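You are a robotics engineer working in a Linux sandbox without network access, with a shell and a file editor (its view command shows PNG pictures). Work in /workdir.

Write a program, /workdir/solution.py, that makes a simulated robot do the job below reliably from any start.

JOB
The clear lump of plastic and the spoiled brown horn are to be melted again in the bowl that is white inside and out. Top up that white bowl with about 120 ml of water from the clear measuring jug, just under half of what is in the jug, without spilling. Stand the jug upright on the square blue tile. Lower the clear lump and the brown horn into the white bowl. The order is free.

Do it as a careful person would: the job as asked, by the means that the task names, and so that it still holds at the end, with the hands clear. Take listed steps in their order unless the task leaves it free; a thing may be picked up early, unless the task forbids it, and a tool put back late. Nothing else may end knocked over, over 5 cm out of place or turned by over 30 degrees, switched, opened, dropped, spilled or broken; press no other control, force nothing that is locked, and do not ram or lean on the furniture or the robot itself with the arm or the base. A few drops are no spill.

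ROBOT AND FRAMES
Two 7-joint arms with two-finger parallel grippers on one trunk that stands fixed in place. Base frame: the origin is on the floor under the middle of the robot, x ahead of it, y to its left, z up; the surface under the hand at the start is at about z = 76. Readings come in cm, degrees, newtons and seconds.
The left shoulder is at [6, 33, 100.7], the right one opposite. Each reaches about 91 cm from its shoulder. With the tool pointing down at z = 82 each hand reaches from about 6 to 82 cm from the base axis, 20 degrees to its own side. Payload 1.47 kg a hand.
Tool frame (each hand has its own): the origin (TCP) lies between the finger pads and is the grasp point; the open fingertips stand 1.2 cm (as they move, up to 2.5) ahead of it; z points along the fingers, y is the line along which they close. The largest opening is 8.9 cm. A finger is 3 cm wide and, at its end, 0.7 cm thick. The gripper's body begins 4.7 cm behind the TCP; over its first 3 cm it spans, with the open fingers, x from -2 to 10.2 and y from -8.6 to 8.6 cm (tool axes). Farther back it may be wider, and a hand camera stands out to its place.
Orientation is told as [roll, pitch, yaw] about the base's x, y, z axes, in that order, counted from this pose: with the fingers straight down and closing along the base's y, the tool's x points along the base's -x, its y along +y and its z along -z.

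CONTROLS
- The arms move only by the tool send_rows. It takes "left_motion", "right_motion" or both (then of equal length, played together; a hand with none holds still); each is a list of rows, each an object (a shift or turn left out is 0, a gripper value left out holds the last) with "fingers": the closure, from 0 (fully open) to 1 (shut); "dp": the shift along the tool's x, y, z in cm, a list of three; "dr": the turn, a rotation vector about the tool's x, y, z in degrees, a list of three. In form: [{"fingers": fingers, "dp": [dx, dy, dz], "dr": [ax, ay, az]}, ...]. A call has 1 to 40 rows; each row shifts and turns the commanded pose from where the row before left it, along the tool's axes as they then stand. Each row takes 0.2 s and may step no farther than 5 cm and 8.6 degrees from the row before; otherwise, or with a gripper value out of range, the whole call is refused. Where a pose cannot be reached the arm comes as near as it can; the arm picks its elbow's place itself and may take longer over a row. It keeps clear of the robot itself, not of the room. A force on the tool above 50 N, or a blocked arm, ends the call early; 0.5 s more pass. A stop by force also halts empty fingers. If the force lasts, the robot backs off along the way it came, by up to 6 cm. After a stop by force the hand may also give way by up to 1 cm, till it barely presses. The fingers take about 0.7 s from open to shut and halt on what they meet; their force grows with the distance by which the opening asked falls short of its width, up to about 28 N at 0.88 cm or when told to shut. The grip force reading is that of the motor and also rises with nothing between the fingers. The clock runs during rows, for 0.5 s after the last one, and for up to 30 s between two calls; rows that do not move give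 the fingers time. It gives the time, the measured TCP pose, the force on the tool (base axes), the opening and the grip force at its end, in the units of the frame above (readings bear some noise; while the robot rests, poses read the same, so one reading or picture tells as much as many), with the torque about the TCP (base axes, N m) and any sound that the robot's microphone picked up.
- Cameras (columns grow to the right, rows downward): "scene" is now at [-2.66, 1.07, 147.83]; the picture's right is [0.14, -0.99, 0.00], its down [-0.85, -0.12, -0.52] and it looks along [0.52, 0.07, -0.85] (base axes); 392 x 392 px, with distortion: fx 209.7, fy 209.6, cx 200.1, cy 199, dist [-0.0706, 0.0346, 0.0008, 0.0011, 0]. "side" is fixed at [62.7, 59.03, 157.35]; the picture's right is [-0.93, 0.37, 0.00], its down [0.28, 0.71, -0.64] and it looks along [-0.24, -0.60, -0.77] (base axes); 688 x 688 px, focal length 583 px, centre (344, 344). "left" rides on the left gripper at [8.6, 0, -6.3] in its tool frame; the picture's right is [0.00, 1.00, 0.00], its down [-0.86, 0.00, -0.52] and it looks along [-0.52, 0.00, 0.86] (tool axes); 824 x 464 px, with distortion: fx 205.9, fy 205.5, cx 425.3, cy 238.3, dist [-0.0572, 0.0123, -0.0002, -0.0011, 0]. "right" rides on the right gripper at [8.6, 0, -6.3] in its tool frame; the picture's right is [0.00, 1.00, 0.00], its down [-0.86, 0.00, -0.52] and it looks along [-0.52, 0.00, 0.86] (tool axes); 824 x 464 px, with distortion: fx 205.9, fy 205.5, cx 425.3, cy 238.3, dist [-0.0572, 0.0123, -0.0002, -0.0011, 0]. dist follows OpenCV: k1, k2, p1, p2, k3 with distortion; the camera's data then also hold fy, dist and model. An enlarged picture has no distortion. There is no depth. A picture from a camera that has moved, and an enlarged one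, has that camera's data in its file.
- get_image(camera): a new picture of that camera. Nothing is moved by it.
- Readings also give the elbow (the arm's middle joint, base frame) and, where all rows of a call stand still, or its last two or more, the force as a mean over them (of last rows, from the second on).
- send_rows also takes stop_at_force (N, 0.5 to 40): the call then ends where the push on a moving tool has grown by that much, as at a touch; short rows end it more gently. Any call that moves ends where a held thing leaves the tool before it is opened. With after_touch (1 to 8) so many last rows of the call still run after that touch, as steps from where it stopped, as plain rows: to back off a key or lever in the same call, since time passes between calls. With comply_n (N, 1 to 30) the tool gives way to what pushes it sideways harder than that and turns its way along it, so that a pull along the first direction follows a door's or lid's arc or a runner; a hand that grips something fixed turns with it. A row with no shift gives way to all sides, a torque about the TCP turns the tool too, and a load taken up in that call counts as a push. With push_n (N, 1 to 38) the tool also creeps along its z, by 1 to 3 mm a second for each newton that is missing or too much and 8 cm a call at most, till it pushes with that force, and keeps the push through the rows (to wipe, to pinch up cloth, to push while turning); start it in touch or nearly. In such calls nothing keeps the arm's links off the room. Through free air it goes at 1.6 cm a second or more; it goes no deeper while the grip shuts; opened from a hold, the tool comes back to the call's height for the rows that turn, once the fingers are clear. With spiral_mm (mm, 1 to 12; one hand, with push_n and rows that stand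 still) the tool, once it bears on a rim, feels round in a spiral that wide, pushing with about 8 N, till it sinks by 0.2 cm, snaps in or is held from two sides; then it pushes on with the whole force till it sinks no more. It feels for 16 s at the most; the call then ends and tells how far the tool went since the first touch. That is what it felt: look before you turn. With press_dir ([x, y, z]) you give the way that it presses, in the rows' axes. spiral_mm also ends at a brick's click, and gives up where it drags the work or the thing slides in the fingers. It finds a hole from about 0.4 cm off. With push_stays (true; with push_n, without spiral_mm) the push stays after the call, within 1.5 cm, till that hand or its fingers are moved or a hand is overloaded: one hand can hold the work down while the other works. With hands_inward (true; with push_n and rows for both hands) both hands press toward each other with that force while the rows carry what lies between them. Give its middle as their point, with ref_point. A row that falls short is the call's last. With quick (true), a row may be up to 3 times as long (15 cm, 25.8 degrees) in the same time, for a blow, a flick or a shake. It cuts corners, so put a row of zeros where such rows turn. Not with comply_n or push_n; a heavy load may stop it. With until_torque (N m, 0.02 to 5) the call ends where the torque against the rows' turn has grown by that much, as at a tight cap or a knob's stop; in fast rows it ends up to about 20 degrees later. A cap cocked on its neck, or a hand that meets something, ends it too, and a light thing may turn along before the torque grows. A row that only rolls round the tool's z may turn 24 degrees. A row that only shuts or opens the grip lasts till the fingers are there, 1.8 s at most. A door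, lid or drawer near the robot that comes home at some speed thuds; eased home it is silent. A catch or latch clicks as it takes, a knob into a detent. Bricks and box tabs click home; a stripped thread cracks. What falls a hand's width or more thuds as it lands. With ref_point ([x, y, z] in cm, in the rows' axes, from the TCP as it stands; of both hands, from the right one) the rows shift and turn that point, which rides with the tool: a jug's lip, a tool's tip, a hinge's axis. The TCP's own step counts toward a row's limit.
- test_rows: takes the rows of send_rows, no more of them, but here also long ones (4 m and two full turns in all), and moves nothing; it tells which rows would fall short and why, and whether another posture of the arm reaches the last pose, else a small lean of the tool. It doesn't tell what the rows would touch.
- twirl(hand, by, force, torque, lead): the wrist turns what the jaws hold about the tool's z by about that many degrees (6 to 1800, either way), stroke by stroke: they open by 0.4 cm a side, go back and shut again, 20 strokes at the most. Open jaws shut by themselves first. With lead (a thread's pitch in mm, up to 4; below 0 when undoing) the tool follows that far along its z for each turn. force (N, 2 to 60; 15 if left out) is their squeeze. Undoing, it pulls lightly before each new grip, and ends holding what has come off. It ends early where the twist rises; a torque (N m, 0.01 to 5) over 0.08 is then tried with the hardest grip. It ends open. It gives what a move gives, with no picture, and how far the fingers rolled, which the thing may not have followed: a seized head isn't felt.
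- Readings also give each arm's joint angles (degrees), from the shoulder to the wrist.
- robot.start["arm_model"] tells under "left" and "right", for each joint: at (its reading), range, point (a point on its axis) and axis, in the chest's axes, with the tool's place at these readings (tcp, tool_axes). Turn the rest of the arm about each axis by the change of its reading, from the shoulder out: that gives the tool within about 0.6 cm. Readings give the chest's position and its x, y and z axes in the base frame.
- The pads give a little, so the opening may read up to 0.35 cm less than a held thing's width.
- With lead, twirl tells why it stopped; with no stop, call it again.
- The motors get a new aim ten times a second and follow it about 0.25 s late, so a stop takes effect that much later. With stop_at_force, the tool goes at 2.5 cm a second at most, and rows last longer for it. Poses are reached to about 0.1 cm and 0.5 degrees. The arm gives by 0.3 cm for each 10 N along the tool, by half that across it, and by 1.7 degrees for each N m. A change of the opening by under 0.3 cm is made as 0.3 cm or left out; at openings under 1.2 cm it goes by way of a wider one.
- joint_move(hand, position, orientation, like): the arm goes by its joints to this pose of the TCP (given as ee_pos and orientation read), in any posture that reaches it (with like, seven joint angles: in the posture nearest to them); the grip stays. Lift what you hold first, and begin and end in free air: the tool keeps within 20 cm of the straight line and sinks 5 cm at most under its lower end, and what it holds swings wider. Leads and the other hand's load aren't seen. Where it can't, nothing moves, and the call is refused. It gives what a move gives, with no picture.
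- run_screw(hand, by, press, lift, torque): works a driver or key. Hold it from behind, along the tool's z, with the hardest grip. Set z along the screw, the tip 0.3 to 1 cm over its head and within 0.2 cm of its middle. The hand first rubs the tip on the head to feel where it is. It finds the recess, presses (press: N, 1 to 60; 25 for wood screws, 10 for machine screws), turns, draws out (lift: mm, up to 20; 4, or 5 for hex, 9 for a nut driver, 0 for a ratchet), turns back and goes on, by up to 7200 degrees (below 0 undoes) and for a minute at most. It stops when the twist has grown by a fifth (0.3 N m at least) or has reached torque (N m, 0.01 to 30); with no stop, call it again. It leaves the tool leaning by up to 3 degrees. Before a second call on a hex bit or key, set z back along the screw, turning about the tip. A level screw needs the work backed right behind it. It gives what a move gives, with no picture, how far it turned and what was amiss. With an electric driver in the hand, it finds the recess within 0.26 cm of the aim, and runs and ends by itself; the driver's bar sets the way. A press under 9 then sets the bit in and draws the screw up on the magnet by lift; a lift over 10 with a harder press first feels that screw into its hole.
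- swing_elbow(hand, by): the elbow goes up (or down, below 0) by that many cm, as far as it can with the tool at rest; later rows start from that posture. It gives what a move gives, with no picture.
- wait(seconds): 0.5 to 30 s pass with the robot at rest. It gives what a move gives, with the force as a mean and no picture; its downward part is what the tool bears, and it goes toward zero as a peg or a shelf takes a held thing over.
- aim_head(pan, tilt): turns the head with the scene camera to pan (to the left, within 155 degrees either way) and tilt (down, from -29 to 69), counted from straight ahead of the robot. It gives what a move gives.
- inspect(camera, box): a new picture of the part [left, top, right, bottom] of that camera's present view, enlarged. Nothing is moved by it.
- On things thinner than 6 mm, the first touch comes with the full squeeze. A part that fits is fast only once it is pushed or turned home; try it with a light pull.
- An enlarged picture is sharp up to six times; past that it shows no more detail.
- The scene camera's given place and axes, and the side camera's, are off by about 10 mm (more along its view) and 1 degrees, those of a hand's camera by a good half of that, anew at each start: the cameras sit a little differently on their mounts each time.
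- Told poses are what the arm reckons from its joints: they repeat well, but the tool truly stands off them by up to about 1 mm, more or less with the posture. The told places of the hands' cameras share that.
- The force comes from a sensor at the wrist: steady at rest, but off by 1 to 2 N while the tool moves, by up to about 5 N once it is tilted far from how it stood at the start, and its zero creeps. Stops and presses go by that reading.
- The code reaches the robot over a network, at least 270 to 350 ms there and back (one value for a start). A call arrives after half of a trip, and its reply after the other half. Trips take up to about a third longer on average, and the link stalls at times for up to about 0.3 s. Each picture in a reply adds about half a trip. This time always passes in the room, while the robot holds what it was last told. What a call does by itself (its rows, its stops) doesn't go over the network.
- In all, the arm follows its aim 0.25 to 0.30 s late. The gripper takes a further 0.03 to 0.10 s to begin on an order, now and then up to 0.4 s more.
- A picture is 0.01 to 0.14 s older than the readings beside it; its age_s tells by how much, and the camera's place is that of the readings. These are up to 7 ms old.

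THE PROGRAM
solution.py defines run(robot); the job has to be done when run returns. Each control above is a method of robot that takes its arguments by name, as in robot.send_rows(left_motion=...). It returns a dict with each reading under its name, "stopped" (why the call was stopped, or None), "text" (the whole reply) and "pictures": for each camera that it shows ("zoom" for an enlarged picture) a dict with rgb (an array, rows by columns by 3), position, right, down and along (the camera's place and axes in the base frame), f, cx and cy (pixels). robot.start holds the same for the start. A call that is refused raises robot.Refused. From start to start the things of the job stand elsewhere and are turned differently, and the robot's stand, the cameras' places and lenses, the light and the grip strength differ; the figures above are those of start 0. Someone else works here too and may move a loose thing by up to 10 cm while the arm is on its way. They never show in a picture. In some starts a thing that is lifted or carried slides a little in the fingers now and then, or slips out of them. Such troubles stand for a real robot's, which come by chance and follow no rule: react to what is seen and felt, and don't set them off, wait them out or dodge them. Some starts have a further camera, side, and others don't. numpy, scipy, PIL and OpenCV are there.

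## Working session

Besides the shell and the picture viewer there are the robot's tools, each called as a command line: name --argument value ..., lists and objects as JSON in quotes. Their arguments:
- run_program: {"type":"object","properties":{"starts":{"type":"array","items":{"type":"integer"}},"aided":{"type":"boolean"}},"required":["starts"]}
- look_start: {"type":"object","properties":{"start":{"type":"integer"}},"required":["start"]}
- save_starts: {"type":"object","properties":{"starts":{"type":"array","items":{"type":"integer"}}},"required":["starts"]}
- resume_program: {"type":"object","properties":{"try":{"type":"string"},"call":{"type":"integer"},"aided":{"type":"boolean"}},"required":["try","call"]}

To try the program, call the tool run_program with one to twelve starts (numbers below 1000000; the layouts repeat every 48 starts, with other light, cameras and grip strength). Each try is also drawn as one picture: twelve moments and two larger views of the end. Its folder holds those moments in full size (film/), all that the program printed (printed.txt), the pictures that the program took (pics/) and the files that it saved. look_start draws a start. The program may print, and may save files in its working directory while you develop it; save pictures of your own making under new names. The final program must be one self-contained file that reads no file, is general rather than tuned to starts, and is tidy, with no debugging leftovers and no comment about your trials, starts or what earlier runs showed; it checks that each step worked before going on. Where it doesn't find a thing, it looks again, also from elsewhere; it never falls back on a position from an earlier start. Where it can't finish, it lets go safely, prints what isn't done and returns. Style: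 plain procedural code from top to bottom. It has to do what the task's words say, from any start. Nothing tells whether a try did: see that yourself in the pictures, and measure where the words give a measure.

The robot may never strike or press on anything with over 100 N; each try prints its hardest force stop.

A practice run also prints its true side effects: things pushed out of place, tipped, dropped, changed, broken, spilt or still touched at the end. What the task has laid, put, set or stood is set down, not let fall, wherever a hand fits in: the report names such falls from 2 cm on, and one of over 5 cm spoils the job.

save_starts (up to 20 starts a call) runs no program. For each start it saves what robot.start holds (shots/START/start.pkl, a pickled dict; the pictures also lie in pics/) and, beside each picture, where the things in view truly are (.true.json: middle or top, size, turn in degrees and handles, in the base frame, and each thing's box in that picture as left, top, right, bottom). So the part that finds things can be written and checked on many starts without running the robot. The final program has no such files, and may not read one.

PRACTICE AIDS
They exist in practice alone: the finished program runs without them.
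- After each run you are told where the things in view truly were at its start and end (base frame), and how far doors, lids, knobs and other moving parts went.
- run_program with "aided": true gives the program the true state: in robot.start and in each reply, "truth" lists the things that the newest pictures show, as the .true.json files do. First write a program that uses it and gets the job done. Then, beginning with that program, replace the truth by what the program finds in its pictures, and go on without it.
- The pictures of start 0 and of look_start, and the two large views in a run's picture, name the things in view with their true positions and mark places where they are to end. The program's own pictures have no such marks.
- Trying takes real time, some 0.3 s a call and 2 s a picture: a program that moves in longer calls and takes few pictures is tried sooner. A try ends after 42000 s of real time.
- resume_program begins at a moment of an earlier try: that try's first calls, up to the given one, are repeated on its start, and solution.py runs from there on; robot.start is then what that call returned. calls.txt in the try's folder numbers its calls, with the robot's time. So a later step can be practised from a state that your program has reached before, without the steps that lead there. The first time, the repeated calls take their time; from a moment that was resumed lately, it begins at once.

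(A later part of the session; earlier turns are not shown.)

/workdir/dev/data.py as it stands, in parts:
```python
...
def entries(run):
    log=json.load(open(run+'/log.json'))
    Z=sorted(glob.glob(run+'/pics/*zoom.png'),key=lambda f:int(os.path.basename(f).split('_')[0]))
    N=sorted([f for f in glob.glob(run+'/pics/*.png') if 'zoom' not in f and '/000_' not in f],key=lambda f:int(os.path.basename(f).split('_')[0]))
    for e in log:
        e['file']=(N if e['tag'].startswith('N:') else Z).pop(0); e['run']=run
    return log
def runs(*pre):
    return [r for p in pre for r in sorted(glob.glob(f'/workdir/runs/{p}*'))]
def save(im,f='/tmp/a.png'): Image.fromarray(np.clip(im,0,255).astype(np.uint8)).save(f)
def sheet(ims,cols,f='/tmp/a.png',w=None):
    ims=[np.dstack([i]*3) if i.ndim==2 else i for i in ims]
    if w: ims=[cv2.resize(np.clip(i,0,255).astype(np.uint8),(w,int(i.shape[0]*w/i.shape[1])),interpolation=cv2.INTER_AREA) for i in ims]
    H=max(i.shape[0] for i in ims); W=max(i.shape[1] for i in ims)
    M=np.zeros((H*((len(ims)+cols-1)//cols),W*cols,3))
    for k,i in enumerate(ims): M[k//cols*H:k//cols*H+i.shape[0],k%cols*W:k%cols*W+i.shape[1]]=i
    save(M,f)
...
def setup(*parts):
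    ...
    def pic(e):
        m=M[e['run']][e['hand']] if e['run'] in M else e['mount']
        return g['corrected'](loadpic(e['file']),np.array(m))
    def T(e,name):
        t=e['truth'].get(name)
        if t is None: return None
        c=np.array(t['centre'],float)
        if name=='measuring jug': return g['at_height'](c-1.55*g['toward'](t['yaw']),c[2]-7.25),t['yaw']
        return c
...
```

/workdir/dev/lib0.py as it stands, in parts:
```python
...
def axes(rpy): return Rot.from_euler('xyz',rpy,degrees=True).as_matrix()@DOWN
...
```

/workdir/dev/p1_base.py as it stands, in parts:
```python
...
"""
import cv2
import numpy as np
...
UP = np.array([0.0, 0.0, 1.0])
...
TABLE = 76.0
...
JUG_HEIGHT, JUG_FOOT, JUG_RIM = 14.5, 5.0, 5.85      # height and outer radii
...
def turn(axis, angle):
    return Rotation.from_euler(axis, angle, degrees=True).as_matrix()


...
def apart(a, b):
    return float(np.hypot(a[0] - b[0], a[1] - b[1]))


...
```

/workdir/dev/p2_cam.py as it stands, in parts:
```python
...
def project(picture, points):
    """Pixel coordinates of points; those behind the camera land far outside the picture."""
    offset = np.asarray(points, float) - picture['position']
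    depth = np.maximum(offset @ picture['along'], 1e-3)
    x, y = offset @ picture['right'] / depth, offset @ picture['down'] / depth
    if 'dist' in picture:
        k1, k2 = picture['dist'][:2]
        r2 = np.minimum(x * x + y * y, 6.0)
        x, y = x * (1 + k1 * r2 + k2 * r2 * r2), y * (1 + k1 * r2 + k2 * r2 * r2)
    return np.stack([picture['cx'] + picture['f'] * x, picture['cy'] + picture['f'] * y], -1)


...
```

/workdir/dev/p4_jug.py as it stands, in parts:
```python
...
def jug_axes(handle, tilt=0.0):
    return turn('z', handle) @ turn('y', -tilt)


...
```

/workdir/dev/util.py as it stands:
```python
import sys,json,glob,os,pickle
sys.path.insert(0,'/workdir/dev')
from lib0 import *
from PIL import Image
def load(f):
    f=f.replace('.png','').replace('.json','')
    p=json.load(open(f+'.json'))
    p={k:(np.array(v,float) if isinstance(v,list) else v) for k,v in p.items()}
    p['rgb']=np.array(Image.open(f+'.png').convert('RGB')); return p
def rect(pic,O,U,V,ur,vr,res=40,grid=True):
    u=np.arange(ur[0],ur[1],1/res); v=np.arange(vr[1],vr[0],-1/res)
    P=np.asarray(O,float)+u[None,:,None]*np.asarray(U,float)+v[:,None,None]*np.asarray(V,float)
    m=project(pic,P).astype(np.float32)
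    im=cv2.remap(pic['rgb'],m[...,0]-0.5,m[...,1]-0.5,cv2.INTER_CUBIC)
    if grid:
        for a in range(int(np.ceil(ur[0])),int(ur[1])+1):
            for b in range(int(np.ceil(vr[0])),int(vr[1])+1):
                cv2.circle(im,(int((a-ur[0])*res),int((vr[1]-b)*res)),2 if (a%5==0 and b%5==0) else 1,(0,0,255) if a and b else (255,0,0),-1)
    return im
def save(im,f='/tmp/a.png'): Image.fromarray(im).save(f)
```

```bash
cd /workdir && cat tab.py && python3 tab.py 24 && cat dev/t_j.py dev/t_cal.py dev/kin.py && nproc && python3 -c "
import json;print(json.dumps(json.load(open('shots/0/pics/000_scene.true.json')))[:3000])" ; ls shots/0/pics
```

```text
import json,glob,pickle,os,sys
def truth(s):
    T={}
    for f in glob.glob(f'/workdir/shots/{s}/pics/*.true.json'):
        for t in json.load(open(f))['things']:
            if 'centre' in t: T[t['name']]=t
    return T
if __name__=='__main__':
  for s in sorted(int(x) for x in os.listdir('shots')):
    if len(sys.argv)>1 and s<int(sys.argv[1]): continue
    d=pickle.load(open(f'shots/{s}/start.pkl','rb'))
    T=truth(s)
    g=lambda n: (T[n]['centre'][:2]+[T[n].get('yaw')]) if n in T else None
    print(s,'side' in d['pictures'],'jug',g('measuring jug'),'bowl',g('white bowl')[:2],'horn',g('painted horn'),'lump',g('plastic lump')[:2],'tile',g('ceramic tile')[:2])
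24 True jug [36.0, 40.4, -22.0] bowl [77.9, 12.8] horn [28.5, 0.6, 97.0] lump [41.5, 0.0] tile [40.0, -28.0]
25 True jug [35.0, 14.4, -75.0] bowl [59.4, 6.0] horn [43.7, -15.4, -91.0] lump [41.5, -5.0] tile [40.0, -33.0]
26 True jug [27.0, 23.7, -57.0] bowl [54.3, 20.1] horn [23.8, -27.2, 77.0] lump [36.5, 0.0] tile [35.0, -28.0]
27 True jug [37.9, 11.6, -180.0] bowl [78.3, 15.1] horn [46.2, -9.6, 46.0] lump [46.5, 0.0] tile [45.0, -28.0]
28 True jug [29.0, 34.2, 83.0] bowl [62.0, 17.1] horn [23.7, -21.9, 1.0] lump [36.5, -5.0] tile [35.0, -33.0]
29 True jug [32.5, 36.4, 33.0] bowl [66.5, 22.3] horn [42.0, 9.8, -133.0] lump [36.5, 0.0] tile [35.0, -28.0]
30 True jug [34.9, 19.9, 127.0] bowl [75.4, 20.7] horn [51.4, -33.5, -102.0] lump [41.5, 0.0] tile [40.0, -28.0]
31 True jug [30.0, 18.9, 82.0] bowl [72.4, 13.2] horn [30.9, -15.7, 96.0] lump [41.5, -5.0] tile [40.0, -33.0]
32 True jug [41.2, 24.7, 117.0] bowl [76.4, 8.6] horn [32.5, -1.4, 166.0] lump [41.5, -5.0] tile [40.0, -33.0]
33 True jug [30.3, 13.3, -142.0] bowl [69.1, 14.8] horn [21.8, -24.9, 68.0] lump [36.5, -5.0] tile [35.0, -33.0]
34 True jug [35.5, 40.7, -6.0] bowl [72.8, 16.2] horn [29.2, -12.5, 7.0] lump [36.5, 0.0] tile [35.0, -28.0]
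35 True jug [32.8, 25.5, 98.0] bowl [72.9, 26.6] horn [26.0, -9.8, -159.0] lump [41.5, 5.0] tile [40.0, -23.0]
from data import *
globals().update(setup())
ims=[]
for run in runs('010_start10','010_start9'):
    for e in entries(run):
        if e['tag']=='jug':
            J,yaw=T(e,'measuring jug')
            ims.append(plan_view(pic(e),J,8.5,J[2]+(3.9 if J[2]<76.3 else 2.3),15)['rgb'])
sheet(ims,6)
from data import *
import time
g=source('p1_base','dbg','p2_cam'); globals().update(g)
out={}
for run in runs('009','010'):
    E=entries(run); t=time.time()
    shots=[(e['hand'],loadpic(e['file'])) for e in E if e['tag']=='survey']
    out[run]=mount_errors(shots)
    out[run]={k:v.tolist() for k,v in out[run].items()}
print(time.time()-t)
json.dump(out,open('/workdir/dev/mounts.json','w'))
E=entries(runs('010')[0])
sheet([plan_view(loadpic(e['file']),(52,0),(36,56),76,4)['rgb'][::-1,::-1] for e in E if e['tag']=='survey'],3)
import sys; sys.path.insert(0,'/workdir/dev')
from util import *
M=pickle.load(open('/workdir/shots/0/start.pkl','rb'))['arm_model']['left']
at=np.array(M['at']); rng=np.array(M['range']); PT=np.array(M['point'])+[0,0,100.7]; AX=np.array(M['axis']); T0=np.array(M['tcp'])+[0,0,100.7]; R0=np.array(M['tool_axes']).T
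def fk(q):
    R=np.eye(3); t=np.zeros(3); P=[];A=[]
    for i in range(7):
        p=R@PT[i]+t; a=R@AX[i]; P.append(p);A.append(a)
        Ri=rot(a,q[i]-at[i]); R=Ri@R; t=Ri@(t-p)+p
    return R@T0+t,R@R0,np.array(P),np.array(A)
def ik(q,p,R,it=60):
    q=q.copy()
    for k in range(it):
        c,C,P,A=fk(q)
        e=np.r_[p-c,20*Rot.from_matrix(R@C.T).as_rotvec()]
        if np.linalg.norm(e)<0.02: break
        J=np.vstack([np.cross(A,c-P).T,20*A.T])
        d=np.degrees(J.T@np.linalg.solve(J@J.T+2*np.eye(6),e))
        d*=min(1,8/np.abs(d).max()); q=np.clip(q+d,rng[:,0],rng[:,1])
    return q,np.linalg.norm(e)
if __name__=='__main__':
    S=np.array([6,33,100.7])
    c,C,P,A=fk(at); print(np.linalg.norm(P[3]-P[0]),np.linalg.norm(P[5]-P[3]),(c-P[5])@C[:,2])
    for name,R in [('down',Rz(180)@DOWN),('lean20',Ry(-20)@Rz(180)@DOWN),('lean40',Ry(-40)@Rz(180)@DOWN),('back20',Ry(20)@Rz(180)@DOWN),('side40',Rx(40)@Rz(180)@DOWN),('side70',Rx(70)@Rz(180)@DOWN)]:
      for z in (80,92,104):
        q=at.copy()
        for a in np.linspace(0,180,10): q,e=ik(q,np.array([50,33,z]),Rz(a)@DOWN)
        for x in np.arange(50,100,0.5):
            p=np.array([x,33,z]); q2,e=ik(q,p,R,200)
            if e>0.1: break
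            q=q2
        p[0]-=0.5
        print(name,z,x-0.5-6,round(np.linalg.norm(p-24.7*R[:,2]-S),1),np.round(q))
2
{"time_s": 0.0, "things": [{"name": "measuring jug", "centre": [35.9, 27.2, 83.2], "size": [17.3, 12.0, 14.5], "yaw": 47.0, "tilt": 0, "foot_top_z": [76.0, 90.5], "handles": [[41.3, 33.1, 84.0]], "box": [127, 166, 166, 213]}, {"name": "white bowl", "centre": [68.3, 18.8, 79.3], "size": [15.1, 15.1, 6.1], "yaw": -58.0, "tilt": 0, "foot_top_z": [76.3, 82.4], "box": [170, 122, 203, 152]}, {"name": "ceramic tile", "top": [40.0, -23.0, 76.7], "size": [13.2, 13.2], "yaw": -95.0}, {"name": "plastic lump", "centre": [41.5, 5.0, 76.5], "corners": [[46.4, 4.5, 76.3], [38.6, 7.4, 76.3], [37.6, 3.2, 76.4], [46.3, 3.6, 76.3]], "top_z": 77.3, "box": [201, 184, 215, 203]}, {"name": "painted horn", "centre": [39.8, -11.7, 79.2], "size": [3.9, 4.2, 6.4], "yaw": -91.0, "tilt": 0, "foot_top_z": [76.0, 82.4], "box": [246, 190, 255, 208]}, {"name": "ceramic tile", "centre": [40.0, -23.0, 76.3], "size": [15.0, 15.0, 0.7], "yaw": -90.0, "tilt": 0, "foot_top_z": [76.0, 76.7], "box": [260, 187, 300, 226]}, {"name": "green bowl", "centre": [65.7, -2.0, 79.3], "size": [15.2, 15.2, 6.1], "yaw": -90.0, "tilt": 0, "foot_top_z": [76.3, 82.4], "box": [214, 130, 249, 161]}]}
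000_left.json
000_left.png
000_left.true.json
000_right.json
000_right.png
000_right.true.json
000_scene.json
000_scene.png
000_scene.true.json
000_side.json
000_side.png
000_side.true.json
```

```bash
cd /workdir/dev && cat > t_s.py <<'EOF'
from data import *
g=setup()
r=runs('010_start4')[0]
E=[e for e in entries(r) if e['tag']=='survey']
ims=[g['plan_view'](g['pic'](e),(55,5),(40,58),76,5) for e in E]
print([ (g['pic'](e)['rgb'].shape, g['pic'](e)['f']) for e in E])
sheet([(v['rgb']*v['seen'][...,None])[::-1,::-1] for v in ims],2)
EOF
python3 t_s.py
```

```text
[((460, 824, 3), 338.4), ((460, 824, 3), 333.8), ((460, 824, 3), 396.4), ((460, 824, 3), 656.7), ((460, 824, 3), 314.7)]
```

View /tmp/a.png

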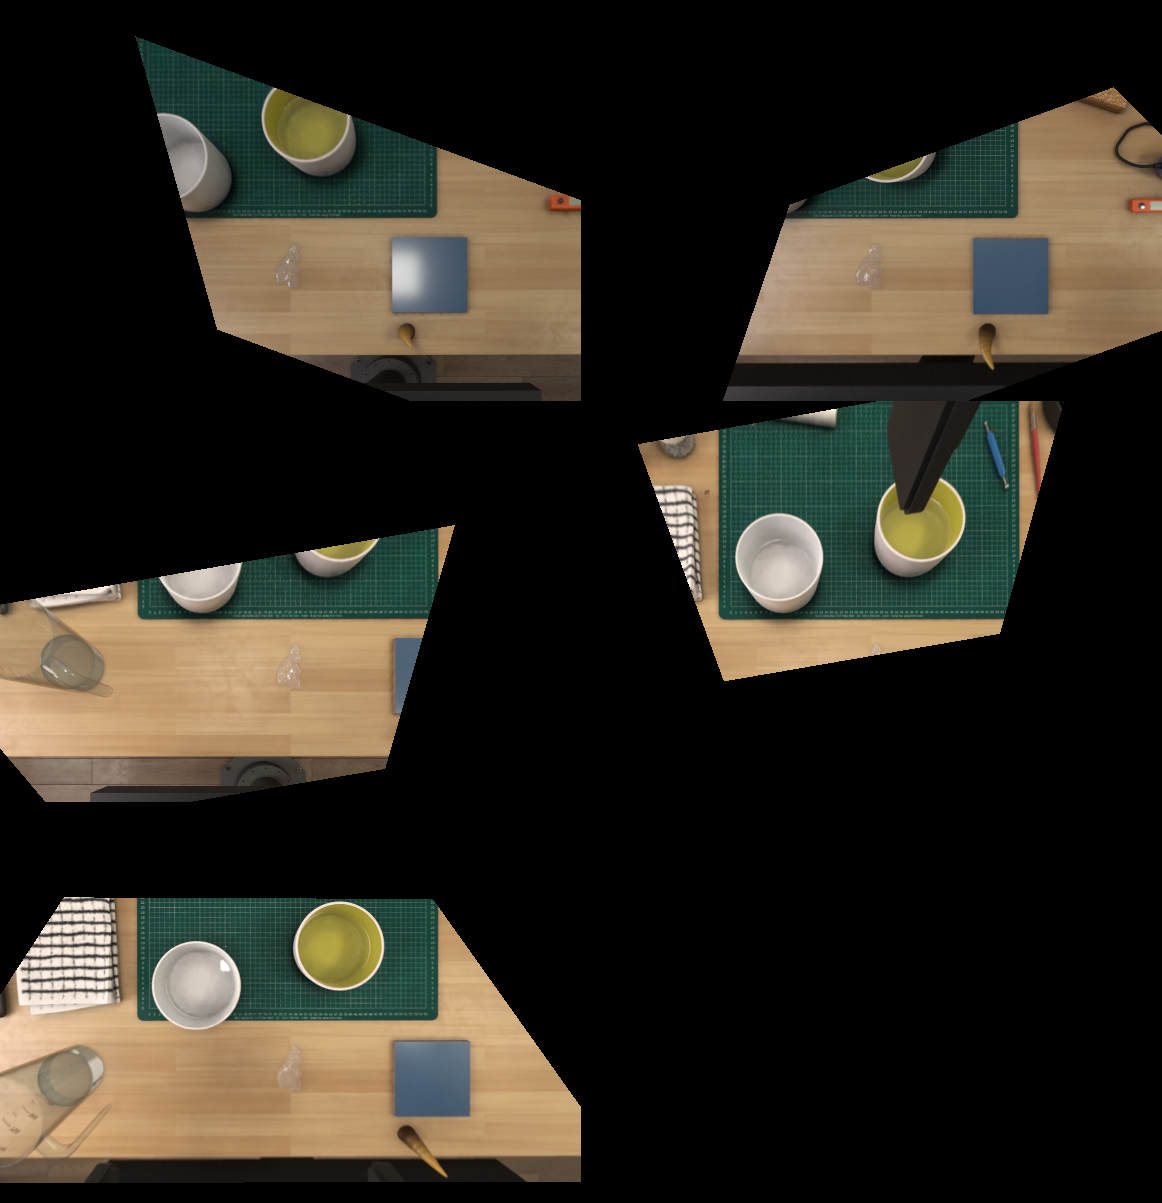

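```bash
cd /workdir/dev && cat > p3_find.py <<'EOF'


# ---------------------------------------------------------------- outlines

def edge_field(picture, blur):
    """Each pixel's edge as a complex number: its direction doubled, its strength set against the edges round it."""
    image = cv2.GaussianBlur(np.log(picture['rgb'].astype(np.float32) + 12.0), (0, 0), blur)
    field = ndimage.gaussian_filter(((cv2.Sobel(image, -1, 0, 1) - 1j * cv2.Sobel(image, -1, 1, 0)) ** 2).sum(-1), blur)
    strength = np.abs(field)
    return field / (cv2.GaussianBlur(strength, (0, 0), 4.0 * blur) + 0.5 * strength + 2.0 * np.median(strength))


def with_edges(pictures, place, size):
    """The pictures with their edges, smoothed to a size in cm near a place."""
    blurs = [max(size * picture['f'] / np.linalg.norm(place - picture['position']), 0.8) for picture in pictures]
    return [dict(picture, edges=edge_field(picture, blur)) for picture, blur in zip(pictures, blurs)]


def sample(image, pixels):
    """The image's values at pixel coordinates, and which of these lie inside it."""
    inside = ((pixels > 2) & (pixels < np.array(image.shape[1::-1]) - 2)).all(-1)
    rows, columns = (np.where(inside, pixels[..., i] - 0.5, 0.0) for i in (1, 0))
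    return ndimage.map_coordinates(image, [rows, columns], order=1) * inside, inside


def outline_fit(pictures, curves):
    """How well edges run along curves, given as arrays [..., points, 3]: about 1 at best, 0 by chance."""
    total, count = 0.0, 0.0
    for picture in pictures:
        for curve in curves:
            pixels = project(picture, curve)
            along = np.diff(pixels[..., 0] + 1j * pixels[..., 1], axis=-1)
            edges, inside = sample(picture['edges'], 0.5 * (pixels[..., 1:, :] + pixels[..., :-1, :]))
            total = total + (edges * np.exp(-2j * np.angle(along))).real.sum(-1)
            count = count + inside.sum(-1)
    return total / np.maximum(count, sum(curve.shape[-2] - 1 for curve in curves))


def ring(radius, z, count=48, start=0.0, end=360.0):
    angles = np.radians(np.linspace(start, end, count + 1))
    return np.column_stack([radius * np.cos(angles), radius * np.sin(angles), np.full(count + 1, z)])


def grid(middle, half, step):
    """Level places round a middle, as an array [rows, columns, 3]."""
    half = np.broadcast_to(half, 2)
    xs, ys = (middle[i] + step * np.arange(-round(half[i] / step), round(half[i] / step) + 1) for i in (0, 1))
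    return np.stack([*np.meshgrid(xs, ys, indexing='ij'), np.full((len(xs), len(ys)), middle[2])], -1)


def peaks(places, scores, least, spacing):
    """The best places with their scores, none nearer to a better one than the spacing."""
    places, scores, found = places.reshape(-1, 3), scores.ravel().copy(), []
    while scores.max() > least and len(found) < 6:
        found.append((places[scores.argmax()], scores.max()))
        scores[np.linalg.norm(places - found[-1][0], axis=1) < spacing] = -np.inf
    return found
EOF
cat > t_b.py <<'EOF'
from data import *
import time
globals().update(setup('p3_find'))
def TT(E,n):
    for e in E:
        if n in e['truth']: return T(e,n)
for run in runs('009','010'):
    E=entries(run); P=[pic(e) for e in E if e['tag']=='survey']
    t=time.time()
    G=grid((55,8,TABLE),(36,50),0.6)
    Q=with_edges(P,np.array([50,0,76.]),0.25)
    s=outline_fit(Q,[G[...,None,:]+ring(7.4,6.4,36)])
    W,Gb=TT(E,'white bowl'),TT(E,'green bowl'); J,yaw=TT(E,'measuring jug')
    print(run[-7:],'bowls',[(round(min(apart(p,W),apart(p,Gb)),1),round(v,2)) for p,v in peaks(G,s,0.1,10)[:4]],round(time.time()-t,1),end=' ')
    Q=with_edges(P,np.array([50,0,76.]),0.18)
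    s=outline_fit(Q,[G[...,None,:]+ring(r,z,36) for r,z in ((5.8,14.5),(5.0,0.2),(4.95,3.9))])
    print('jug',[(round(apart(p,J),1),round(v,2)) for p,v in peaks(G,s,0.02,4)[:4]])
EOF
python3 t_b.py 2>&1 | sed 's/np.float64//g'
```

```text
_start0 bowls [(0.1, (0.91)), (0.2, (0.76)), (32.7, (0.48)), (21.5, (0.34))] 0.8 jug [(0.4, (0.51)), (40.6, (0.21)), (33.8, (0.21)), (44.4, (0.2))]
start16 bowls [(0.6, (0.88)), (0.1, (0.86)), (24.1, (0.3)), (14.0, (0.29))] 0.8 jug [(0.2, (0.47)), (43.3, (0.23)), (56.1, (0.23)), (66.5, (0.2))]
start10 bowls [(0.3, (0.94)), (0.4, (0.83)), (41.1, (0.38)), (21.9, (0.31))] 0.9 jug [(0.1, (0.56)), (40.1, (0.2)), (41.6, (0.19)), (65.4, (0.19))]
start12 bowls [(0.4, (0.9)), (0.3, (0.79)), (23.1, (0.4)), (35.0, (0.38))] 0.8 jug [(0.3, (0.48)), (34.2, (0.23)), (63.0, (0.22)), (60.3, (0.2))]
start15 bowls [(0.2, (0.9)), (0.4, (0.75)), (36.5, (0.43)), (50.7, (0.32))] 0.7 jug [(0.4, (0.5)), (49.2, (0.29)), (55.4, (0.24)), (35.8, (0.24))]
start18 bowls [(0.4, (0.85)), (0.3, (0.6)), (14.8, (0.38)), (33.5, (0.3))] 0.7 jug [(0.3, (0.37)), (34.9, (0.22)), (45.6, (0.22)), (39.1, (0.2))]
start21 bowls [(0.3, (0.89)), (0.5, (0.89)), (19.1, (0.3)), (19.4, (0.3))] 0.8 jug [(0.3, (0.44)), (42.5, (0.24)), (49.9, (0.22)), (36.8, (0.22))]
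start27 bowls [(0.5, (0.88)), (0.1, (0.79)), (51.4, (0.3)), (25.0, (0.3))] 0.9 jug [(0.0, (0.5)), (38.7, (0.25)), (36.4, (0.23)), (40.2, (0.2))]
_start4 bowls [(0.4, (0.81)), (0.4, (0.75)), (19.9, (0.32)), (14.3, (0.28))] 0.9 jug [(0.1, (0.43)), (80.4, (0.22)), (79.1, (0.21)), (53.6, (0.21))]
_start9 bowls [(0.3, (0.88)), (0.2, (0.82)), (40.7, (0.47)), (14.4, (0.33))] 0.9 jug [(0.4, (0.44)), (54.3, (0.2)), (35.4, (0.2)), (66.2, (0.18))]
```

```bash
cd /workdir/dev && cat > t_j.py <<'EOF'
from data import *
globals().update(setup('p3_find','p4_jug'))
ims=[]
run=runs('010_start10')[0]
E=[e for e in entries(run) if e['tag']=='jug']
for e in (E[0],E[1],E[2],E[4]):
    J,yaw=T(e,'measuring jug'); p=pic(e)
    c=project(p,J+7*UP).astype(int)
    im=p['rgb'][:, max(c[0]-260,0):max(c[0]-260,0)+520]
    ims.append(cv2.resize(im,None,fx=1.3,fy=1.3,interpolation=cv2.INTER_CUBIC))
    print(p['f'],J,yaw)
sheet(ims,2)
EOF
python3 t_j.py
```

```text
451.8 [28.675      22.45766062 75.95      ] 120.0
451.0 [28.675      22.45766062 75.95      ] 120.0
451.8 [28.675      22.45766062 75.95      ] 120.0
448.6 [ 34.79436675 -22.92678252  76.65      ] 67.0
```

View /tmp/a.png

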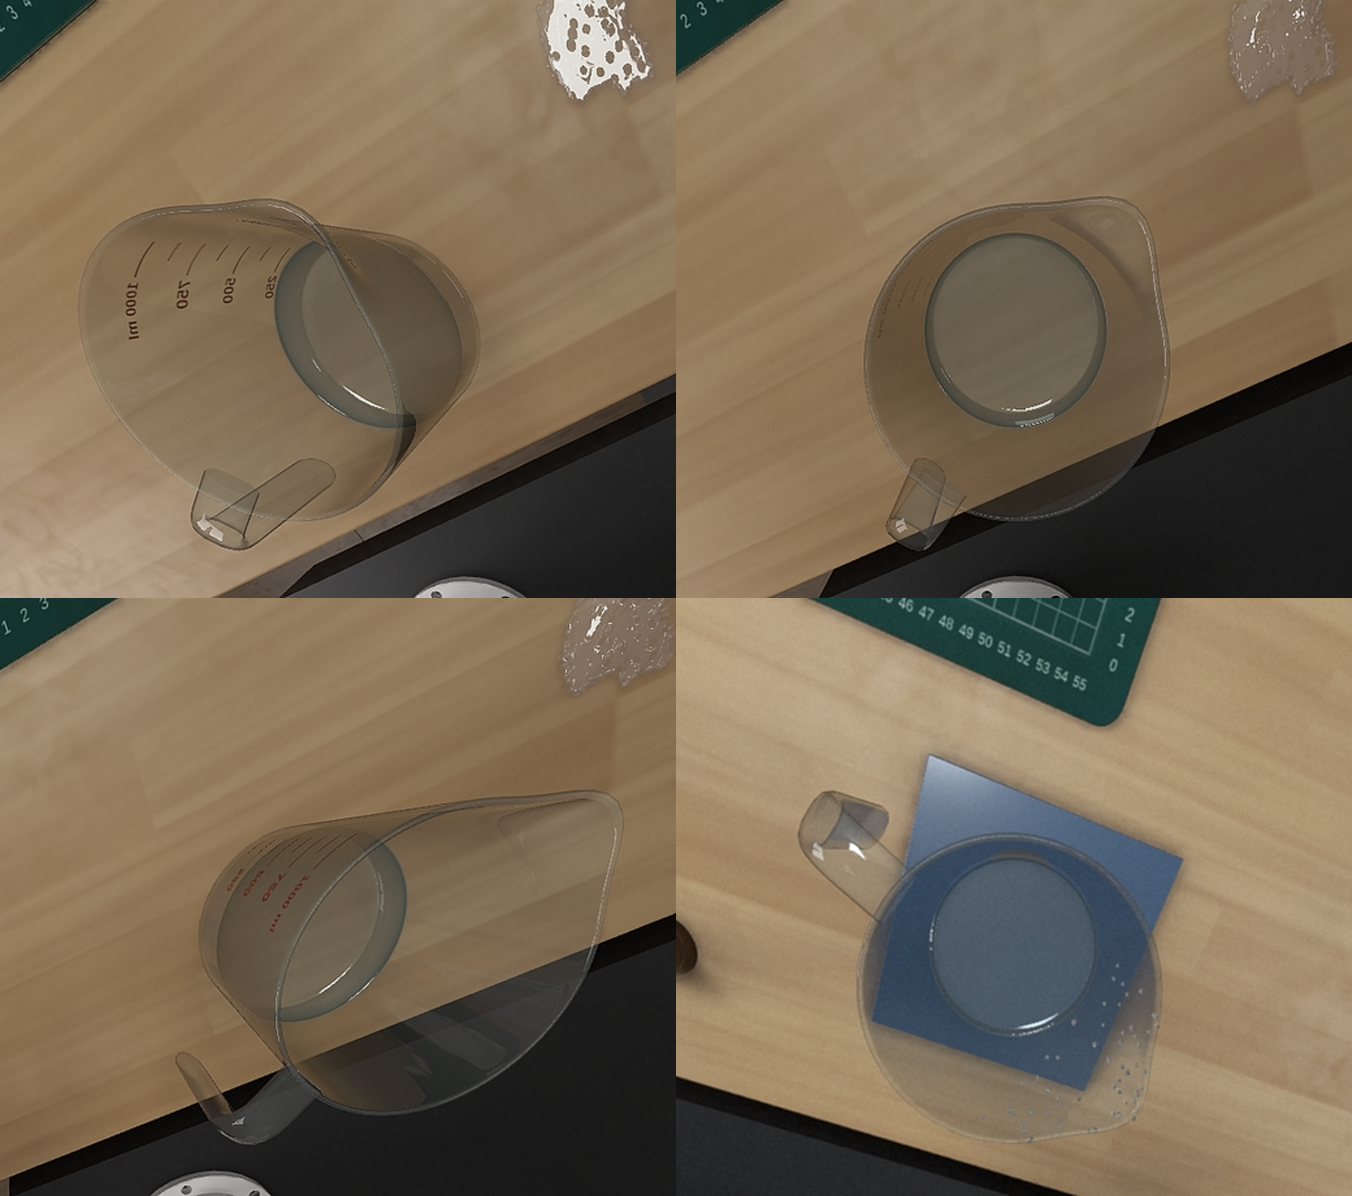

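```bash
cd /workdir/dev && cat > t_j2.py <<'EOF'
from data import *
globals().update(setup('p3_find','p4_jug'))
ims=[]; pol=0; hand=0
for run in runs('009','010'):
    E=[e for e in entries(run) if e['tag']=='jug']
    for k,S in enumerate((E[:3],E[3:6])):
        if len(S)<3: continue
        J,yaw=T(S[0],'measuring jug')
        Q=with_edges([pic(e) for e in S],J+5*UP,0.05)
        R=np.arange(4.0,6.21,0.04); H=np.arange(-0.5,5.5,0.08)
        C=np.array([[ring(r,h,60) for r in R] for h in H])+J
        s=outline_fit(Q,[C])
        ims.append(cv2.resize(np.clip(s[::-1]*255+40,0,255),None,fx=3,fy=3,interpolation=cv2.INTER_NEAREST))
        for q in Q:
            q2=dict(q,rgb=np.clip(np.abs(q['edges'])*200,0,255).astype(np.uint8))
            G=grid(np.array([0,0,14.45]),(11,8),0.04)@jug_axes(yaw).T+J
            pol=pol+sample(np.abs(q['edges']),project(q,G))[0]
sheet(ims,10,'/tmp/b.png')
pol=np.clip((pol-np.percentile(pol,20))/(pol.max()-np.percentile(pol,20))*255,0,255)
b=np.array(Image.open('/tmp/b.png'))
sheet([b,np.pad(pol,((0,0),(0,0)))],1)
EOF
python3 t_j2.py
```

```text
(no output)
```

View /tmp/a.png

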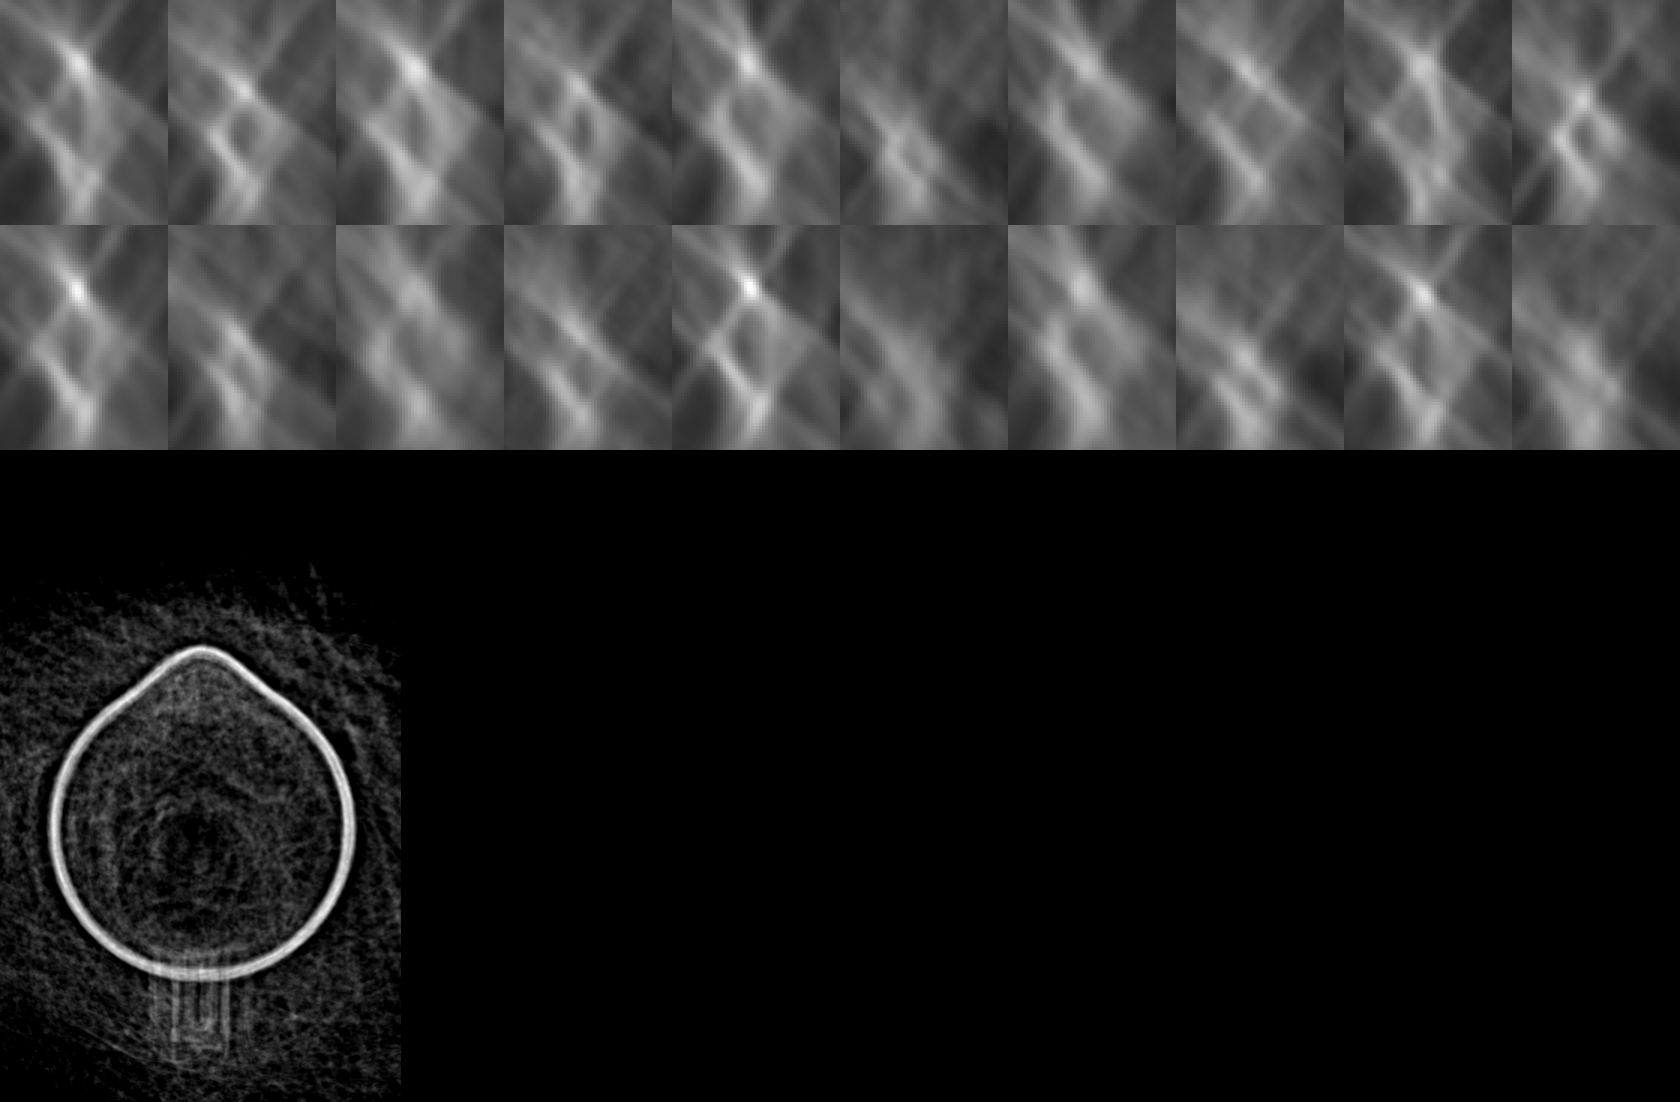

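```bash
cd /workdir/dev && cat > t_j3.py <<'EOF'
from data import *
globals().update(setup('p3_find','p4_jug'))
ims=[]
for run in runs('010_start12','010_start9'):
    for t in ('j gripped','j beside','j poured','j upright'):
        e=[e for e in entries(run) if e['tag']=='N:'+t][-1]
        im=pic(e)['rgb'][60:420,170:560]
        ims.append(cv2.resize(im,None,fx=1.1,fy=1.1,interpolation=cv2.INTER_CUBIC))
sheet(ims,4)
EOF
python3 t_j3.py
```

```text
(no output)
```

View /tmp/a.png

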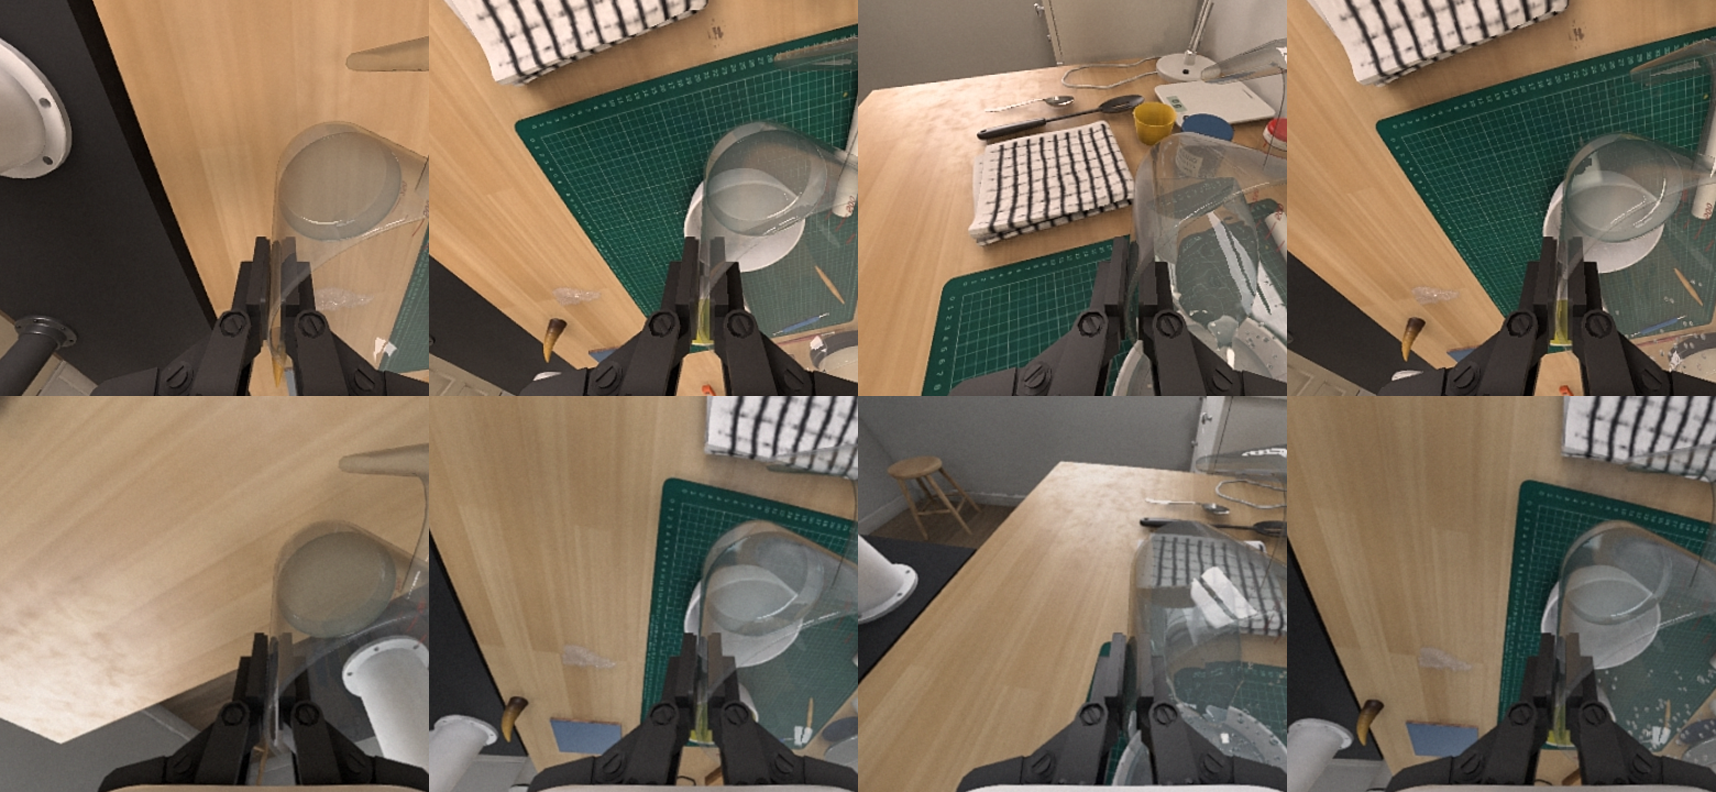

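```bash
cd /workdir/dev && cat >> p3_find.py <<'EOF'


def climb(score, start, steps, halvings=3):
    """The numbers near the start with the best score; the score rates an array of trials at once."""
    moves = np.array(list(itertools.product((0.0, -1.0, 1.0), repeat=len(start))))
    best, steps = np.array(start, float), np.array(steps, float)
    for _ in range(40):
        values = score(best + moves * steps)
        best = best + moves[values.argmax()] * steps
        if values.argmax() == 0:
            steps, halvings = steps / 2.0, halvings - 1
            if halvings < 0:
                break
    return best, values.max()


def placed(curves, places, axes):
    """Curves of a thing's own frame at each of several places and axes."""
    return [np.asarray(places)[..., None, :] + curve @ np.swapaxes(axes, -1, -2) for curve in curves]


def about_vertical(angles):
    return Rotation.from_rotvec(np.multiply.outer(angles, UP), degrees=True).as_matrix()
EOF
sed -i 's/^import cv2$/import itertools\n\nimport cv2/' p1_base.py
cat > t_j2.py <<'EOF'
from data import *
globals().update(setup('p3_find','p4_jug'))
def rim(R=5.86,a=1.15,w=16.,z=14.45,drop=0.):
    ph=np.linspace(-180,180,91); b=np.exp(-(ph/w)**2); r=R+a*b
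    return np.column_stack([-r*np.cos(np.radians(ph)),r*np.sin(np.radians(ph)),z-drop*b])
sets=[]
for run in runs('009','010'):
    E=[e for e in entries(run) if e['tag']=='jug']
    for k,S in enumerate((E[:3],E[3:6])):
        if len(S)<3: continue
        J,yaw=T(S[0],'measuring jug')
        Q=with_edges([pic(e) for e in S],J+5*UP,0.07)
        b,v=climb(lambda t: outline_fit(Q,placed([rim()],t[:,:3],about_vertical(t[:,3]))),[*J,yaw],[.1,.1,.1,1.])
        print(run[-7:],k,np.round(b-[*J,yaw],2),round(v,2))
        sets.append((Q,b))
def sc(ts): return np.array([np.mean([outline_fit(Q,placed([rim(*t[:3],14.45,t[3])],b[:3],turn('z',b[3]))) for Q,b in sets]) for t in ts])
print(climb(sc,[5.86,1.15,16,0],[.03,.05,1,.1],1))
# unwrapped wall, side silhouettes
acc=0
H=np.arange(14.5,0,-0.025); PH=np.radians(np.arange(-150,-50,0.25))
r=5.1+(5.97-5.1)*H/14.5
W=np.stack([r[:,None]*np.cos(PH),r[:,None]*np.sin(PH),H[:,None]+0*PH],-1)
for Q,b in sets:
    for q in Q:
        f=q['rgb'].astype(np.float32); red=np.log((f[...,0]+8)/(f[...,1]+8)); red=red-cv2.medianBlur(cv2.GaussianBlur(red,(0,0),3),5)
        acc=acc+np.clip(sample(red,project(q,W@turn('z',b[3]).T+b[:3]))[0],0,.3)
prof=acc[:,np.argmax(acc[100:500].max(0))-0:][:,:1]
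save(acc/acc.max()*255)
np.save('/tmp/acc.npy',acc)
EOF
python3 t_j2.py
```

```text
_start0 0 [ 0.02 -0.13  0.16 -1.12] 0.68
_start0 1 [ 0.   -0.08  0.09 -1.25] 0.67
start16 0 [ 0.3   0.    0.08 -0.62] 0.7
start16 1 [ 0.21 -0.08  0.12  1.  ] 0.61
start10 0 [ 0.01 -0.09  0.17  0.5 ] 0.67
start10 1 [-0.04 -0.01  0.04  2.  ] 0.61
start12 0 [ 0.    0.05  0.09 -0.38] 0.76
start12 1 [0.09 0.09 0.09 1.25] 0.7
start15 0 [ 0.18 -0.16  0.17 -3.62] 0.69
start15 1 [ 0.01 -0.1   0.14 -1.12] 0.65
start18 0 [ 0.2  -0.09  0.04  1.12] 0.72
start18 1 [ 0.16 -0.08  0.24 -3.62] 0.64
start21 0 [-0.33  0.04 -0.15 -0.5 ] 0.74
start21 1 [ 0.12  0.11 -0.05  4.38] 0.65
start27 0 [-0.09 -0.09  0.11  0.88] 0.69
start27 1 [-0.12 -0.07  0.08 -1.62] 0.52
_start4 0 [-0.02 -0.01  0.    1.75] 0.72
_start4 1 [-0.01  0.15  0.01  0.62] 0.65
_start9 0 [-0.08  0.05  0.06  0.5 ] 0.7
_start9 1 [ 0.09  0.05 -0.06  0.38] 0.65
(array([ 5.875,  1.175, 16.5  ,  0.05 ]), np.float64(0.6785810416779785))
```

View /tmp/a.png

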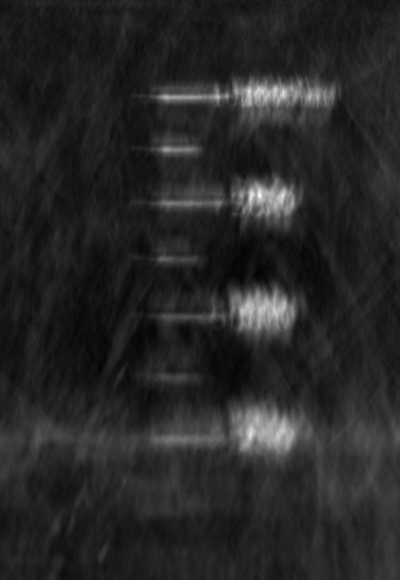

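```bash
cd /workdir/dev && cat > p5_see.py <<'EOF'


# ---------------------------------------------------------------- seeing the jug

def inner_radius(height):
    return 4.83 + 0.06 * height


def volume_at(level):
    return np.pi / 0.18 * (inner_radius(level) ** 3 - inner_radius(JUG_FLOOR) ** 3)


def jug_curves():
    """The jug's rim with its spout, its foot, the lines of its scale and the sides of its handle."""
    angles = np.linspace(0.0, 360.0, 91)
    rim = ring(1.0, 0.0, 90) * (JUG_RIM + 1.18 * np.exp(-((angles - 180.0) / 16.5) ** 2))[:, None] + JUG_HEIGHT * UP
    scale = [ring(inner_radius(z) + 0.27, z, 3, -112.0, -95.0) for z in (6.63, 9.48, 12.13)]
    handle = [np.linspace([6.4, y, 13.3], [8.8, y, 13.3], 5) for y in (-1.05, 1.05)]
    return [rim, ring(JUG_FOOT, JUG_FLOOR, 40)] + scale + handle


JUG_FLOOR = 0.4
EOF
cat > t_j4.py <<'EOF'
from data import *
globals().update(setup('p3_find','p4_jug','p5_see'))
def fit6(p,foot,axes,C):
    for size,steps in ((0.2,(.3,.3,.3,1.5,1.5,3.)),(0.08,(.1,.1,.1,.5,.5,1.))):
        Q=with_edges([p],foot+axes@[0,0,9],size)
        piv=np.array([0,0,12.])
        def pose(t):
            A=axes@Rotation.from_rotvec(t[...,3:],degrees=True).as_matrix()
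            return foot+(piv+t[...,:3])@axes.T-A@piv,A
        b,v=climb(lambda t: outline_fit(Q,placed(C,*pose(t))),np.zeros(6),steps,1)
        foot,axes=pose(b)
    return foot,axes,v
C=jug_curves()
for run in runs('009','010'):
    E=entries(run); e=[e for e in E if e['tag']=='N:j gripped'][0]
    J,yaw=T(e,'measuring jug'); A=jug_axes(yaw); R=np.array(e['R']); p=np.array(e['p'])
    grip=(A.T@(p-J),A.T@R); out=[]
    for e in E:
        if not e['tag'].startswith('N:j '): continue
        R=np.array(e['R']); p=np.array(e['p']); A=R@grip[1].T; F=p-A@grip[0]
        F,A,v=fit6(pic(e),F,A,C); grip=(A.T@(p-F),A.T@R)
        t=e['truth']['measuring jug']
        out.append('%s %.1f/%d %.1f v%.2f'%(e['tag'][4:7],np.degrees(np.arccos(A[2,2])),t['tilt'],np.linalg.norm(F+A@[1.55,0,7.25]-t['centre']),v))
    print(run[-7:],' | '.join(out))
EOF
time python3 t_j4.py
```

```text
_start0 gri 1.0/0 0.3 v0.44 | lif 4.9/1 0.8 v0.35 | bes 6.6/1 1.2 v0.29 | tip 44.2/50 1.2 v0.21 | pou 58.2/65 1.4 v0.11 | upr 4.0/2 2.3 v0.31 | ove 3.7/3 2.0 v0.35
start16 gri 0.5/0 0.2 v0.55 | lif 1.9/1 0.3 v0.54 | bes 2.1/1 0.6 v0.45 | tip 48.6/49 0.3 v0.44 | pou 63.7/65 0.1 v0.36 | upr 1.7/1 0.3 v0.42 | ove 3.0/2 0.4 v0.53
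start10 gri 2.9/0 0.7 v0.52 | lif 1.7/1 1.0 v0.43 | bes 1.5/1 0.1 v0.44 | tip 51.0/50 0.2 v0.40 | pou 71.8/72 0.6 v0.35 | upr 2.2/1 0.5 v0.42 | ove 1.5/1 0.7 v0.50
start12 gri 1.4/0 0.6 v0.48 | lif 0.5/1 0.4 v0.46 | bes 1.5/1 0.6 v0.35 | tip 45.8/44 0.3 v0.34 | pou 62.1/62 0.3 v0.26 | upr 6.5/6 0.3 v0.40 | ove 1.2/2 0.2 v0.45
start15 gri 4.8/0 3.0 v0.58 | lif 4.6/0 3.4 v0.59 | bes 1.9/3 4.5 v0.48 | tip 51.4/48 7.4 v0.34 | pou 71.5/67 7.7 v0.31 | upr 2.4/2 5.4 v0.38 | ove 3.9/3 4.6 v0.43
start18 gri 2.6/0 0.9 v0.35 | lif 0.9/0 0.7 v0.35 | bes 3.3/0 0.9 v0.29 | tip 50.2/50 0.4 v0.41 | pou 69.7/69 0.9 v0.34 | upr 0.8/0 1.3 v0.34 | ove 4.1/0 1.5 v0.39
start21 gri 1.2/0 1.0 v0.41 | lif 0.4/1 1.0 v0.41 | bes 3.3/1 1.0 v0.42 | tip 49.3/50 0.9 v0.32 | pou 65.8/66 0.9 v0.33 | upr 3.7/1 0.7 v0.44 | ove 5.6/1 0.7 v0.38
start27 gri 2.5/0 1.1 v0.43 | lif 2.5/1 0.5 v0.40 | bes 2.3/1 0.2 v0.32 | tip 49.0/49 0.2 v0.44 | pou 69.5/70 0.8 v0.36 | upr 1.4/1 0.3 v0.33 | ove 2.1/1 0.2 v0.42
_start4 gri 1.8/0 0.8 v0.53 | lif 1.6/1 0.6 v0.55 | bes 6.1/1 0.6 v0.37 | tip 50.7/50 0.3 v0.38 | pou 72.2/70 0.7 v0.24 | upr 5.9/1 0.8 v0.36 | ove 4.1/1 0.6 v0.36
_start9 gri 1.5/0 0.1 v0.50 | lif 2.2/1 0.4 v0.45 | bes 4.7/1 0.4 v0.36 | tip 48.9/50 0.3 v0.30 | pou 67.9/70 0.3 v0.26 | upr 3.5/1 0.4 v0.38 | ove 1.4/1 0.4 v0.52
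real	0m22.330s
user	0m21.515s
sys	0m0.925s
```

```bash
cd /workdir/dev && cat > t_j3.py <<'EOF'
from data import *
globals().update(setup('p3_find','p4_jug','p5_see'))
ims=[]
for run,tags in ((runs('010_start12')[0],('j gripped','j poured')),(runs('009_start0')[0],('j gripped','j tipped')),(runs('010_start18')[0],('j gripped','j tipped'))):
    E=entries(run)
    e=[e for e in E if e['tag']=='N:j gripped'][0]
    J,yaw=T(e,'measuring jug'); A=jug_axes(yaw); R=np.array(e['R']); p=np.array(e['p'])
    grip=(A.T@(p-J),A.T@R)
    for t in tags:
        e=[e for e in E if e['tag']=='N:'+t][-1]
        R=np.array(e['R']); p=np.array(e['p']); A=R@grip[1].T; F=p-A@grip[0]
        P=pic(e); im=cv2.resize(P['rgb'],None,fx=1.6,fy=1.6,interpolation=cv2.INTER_CUBIC)
        for c in placed(jug_curves(),F,A):
            for u in project(P,c)*1.6: cv2.circle(im,(int(u[0]),int(u[1])),1,(255,0,255),-1)
        ims.append(im[:,560:])
sheet([ims[i] for i in (0,1,2,3)],2)
EOF
python3 t_j3.py
```

```text
(no output)
```

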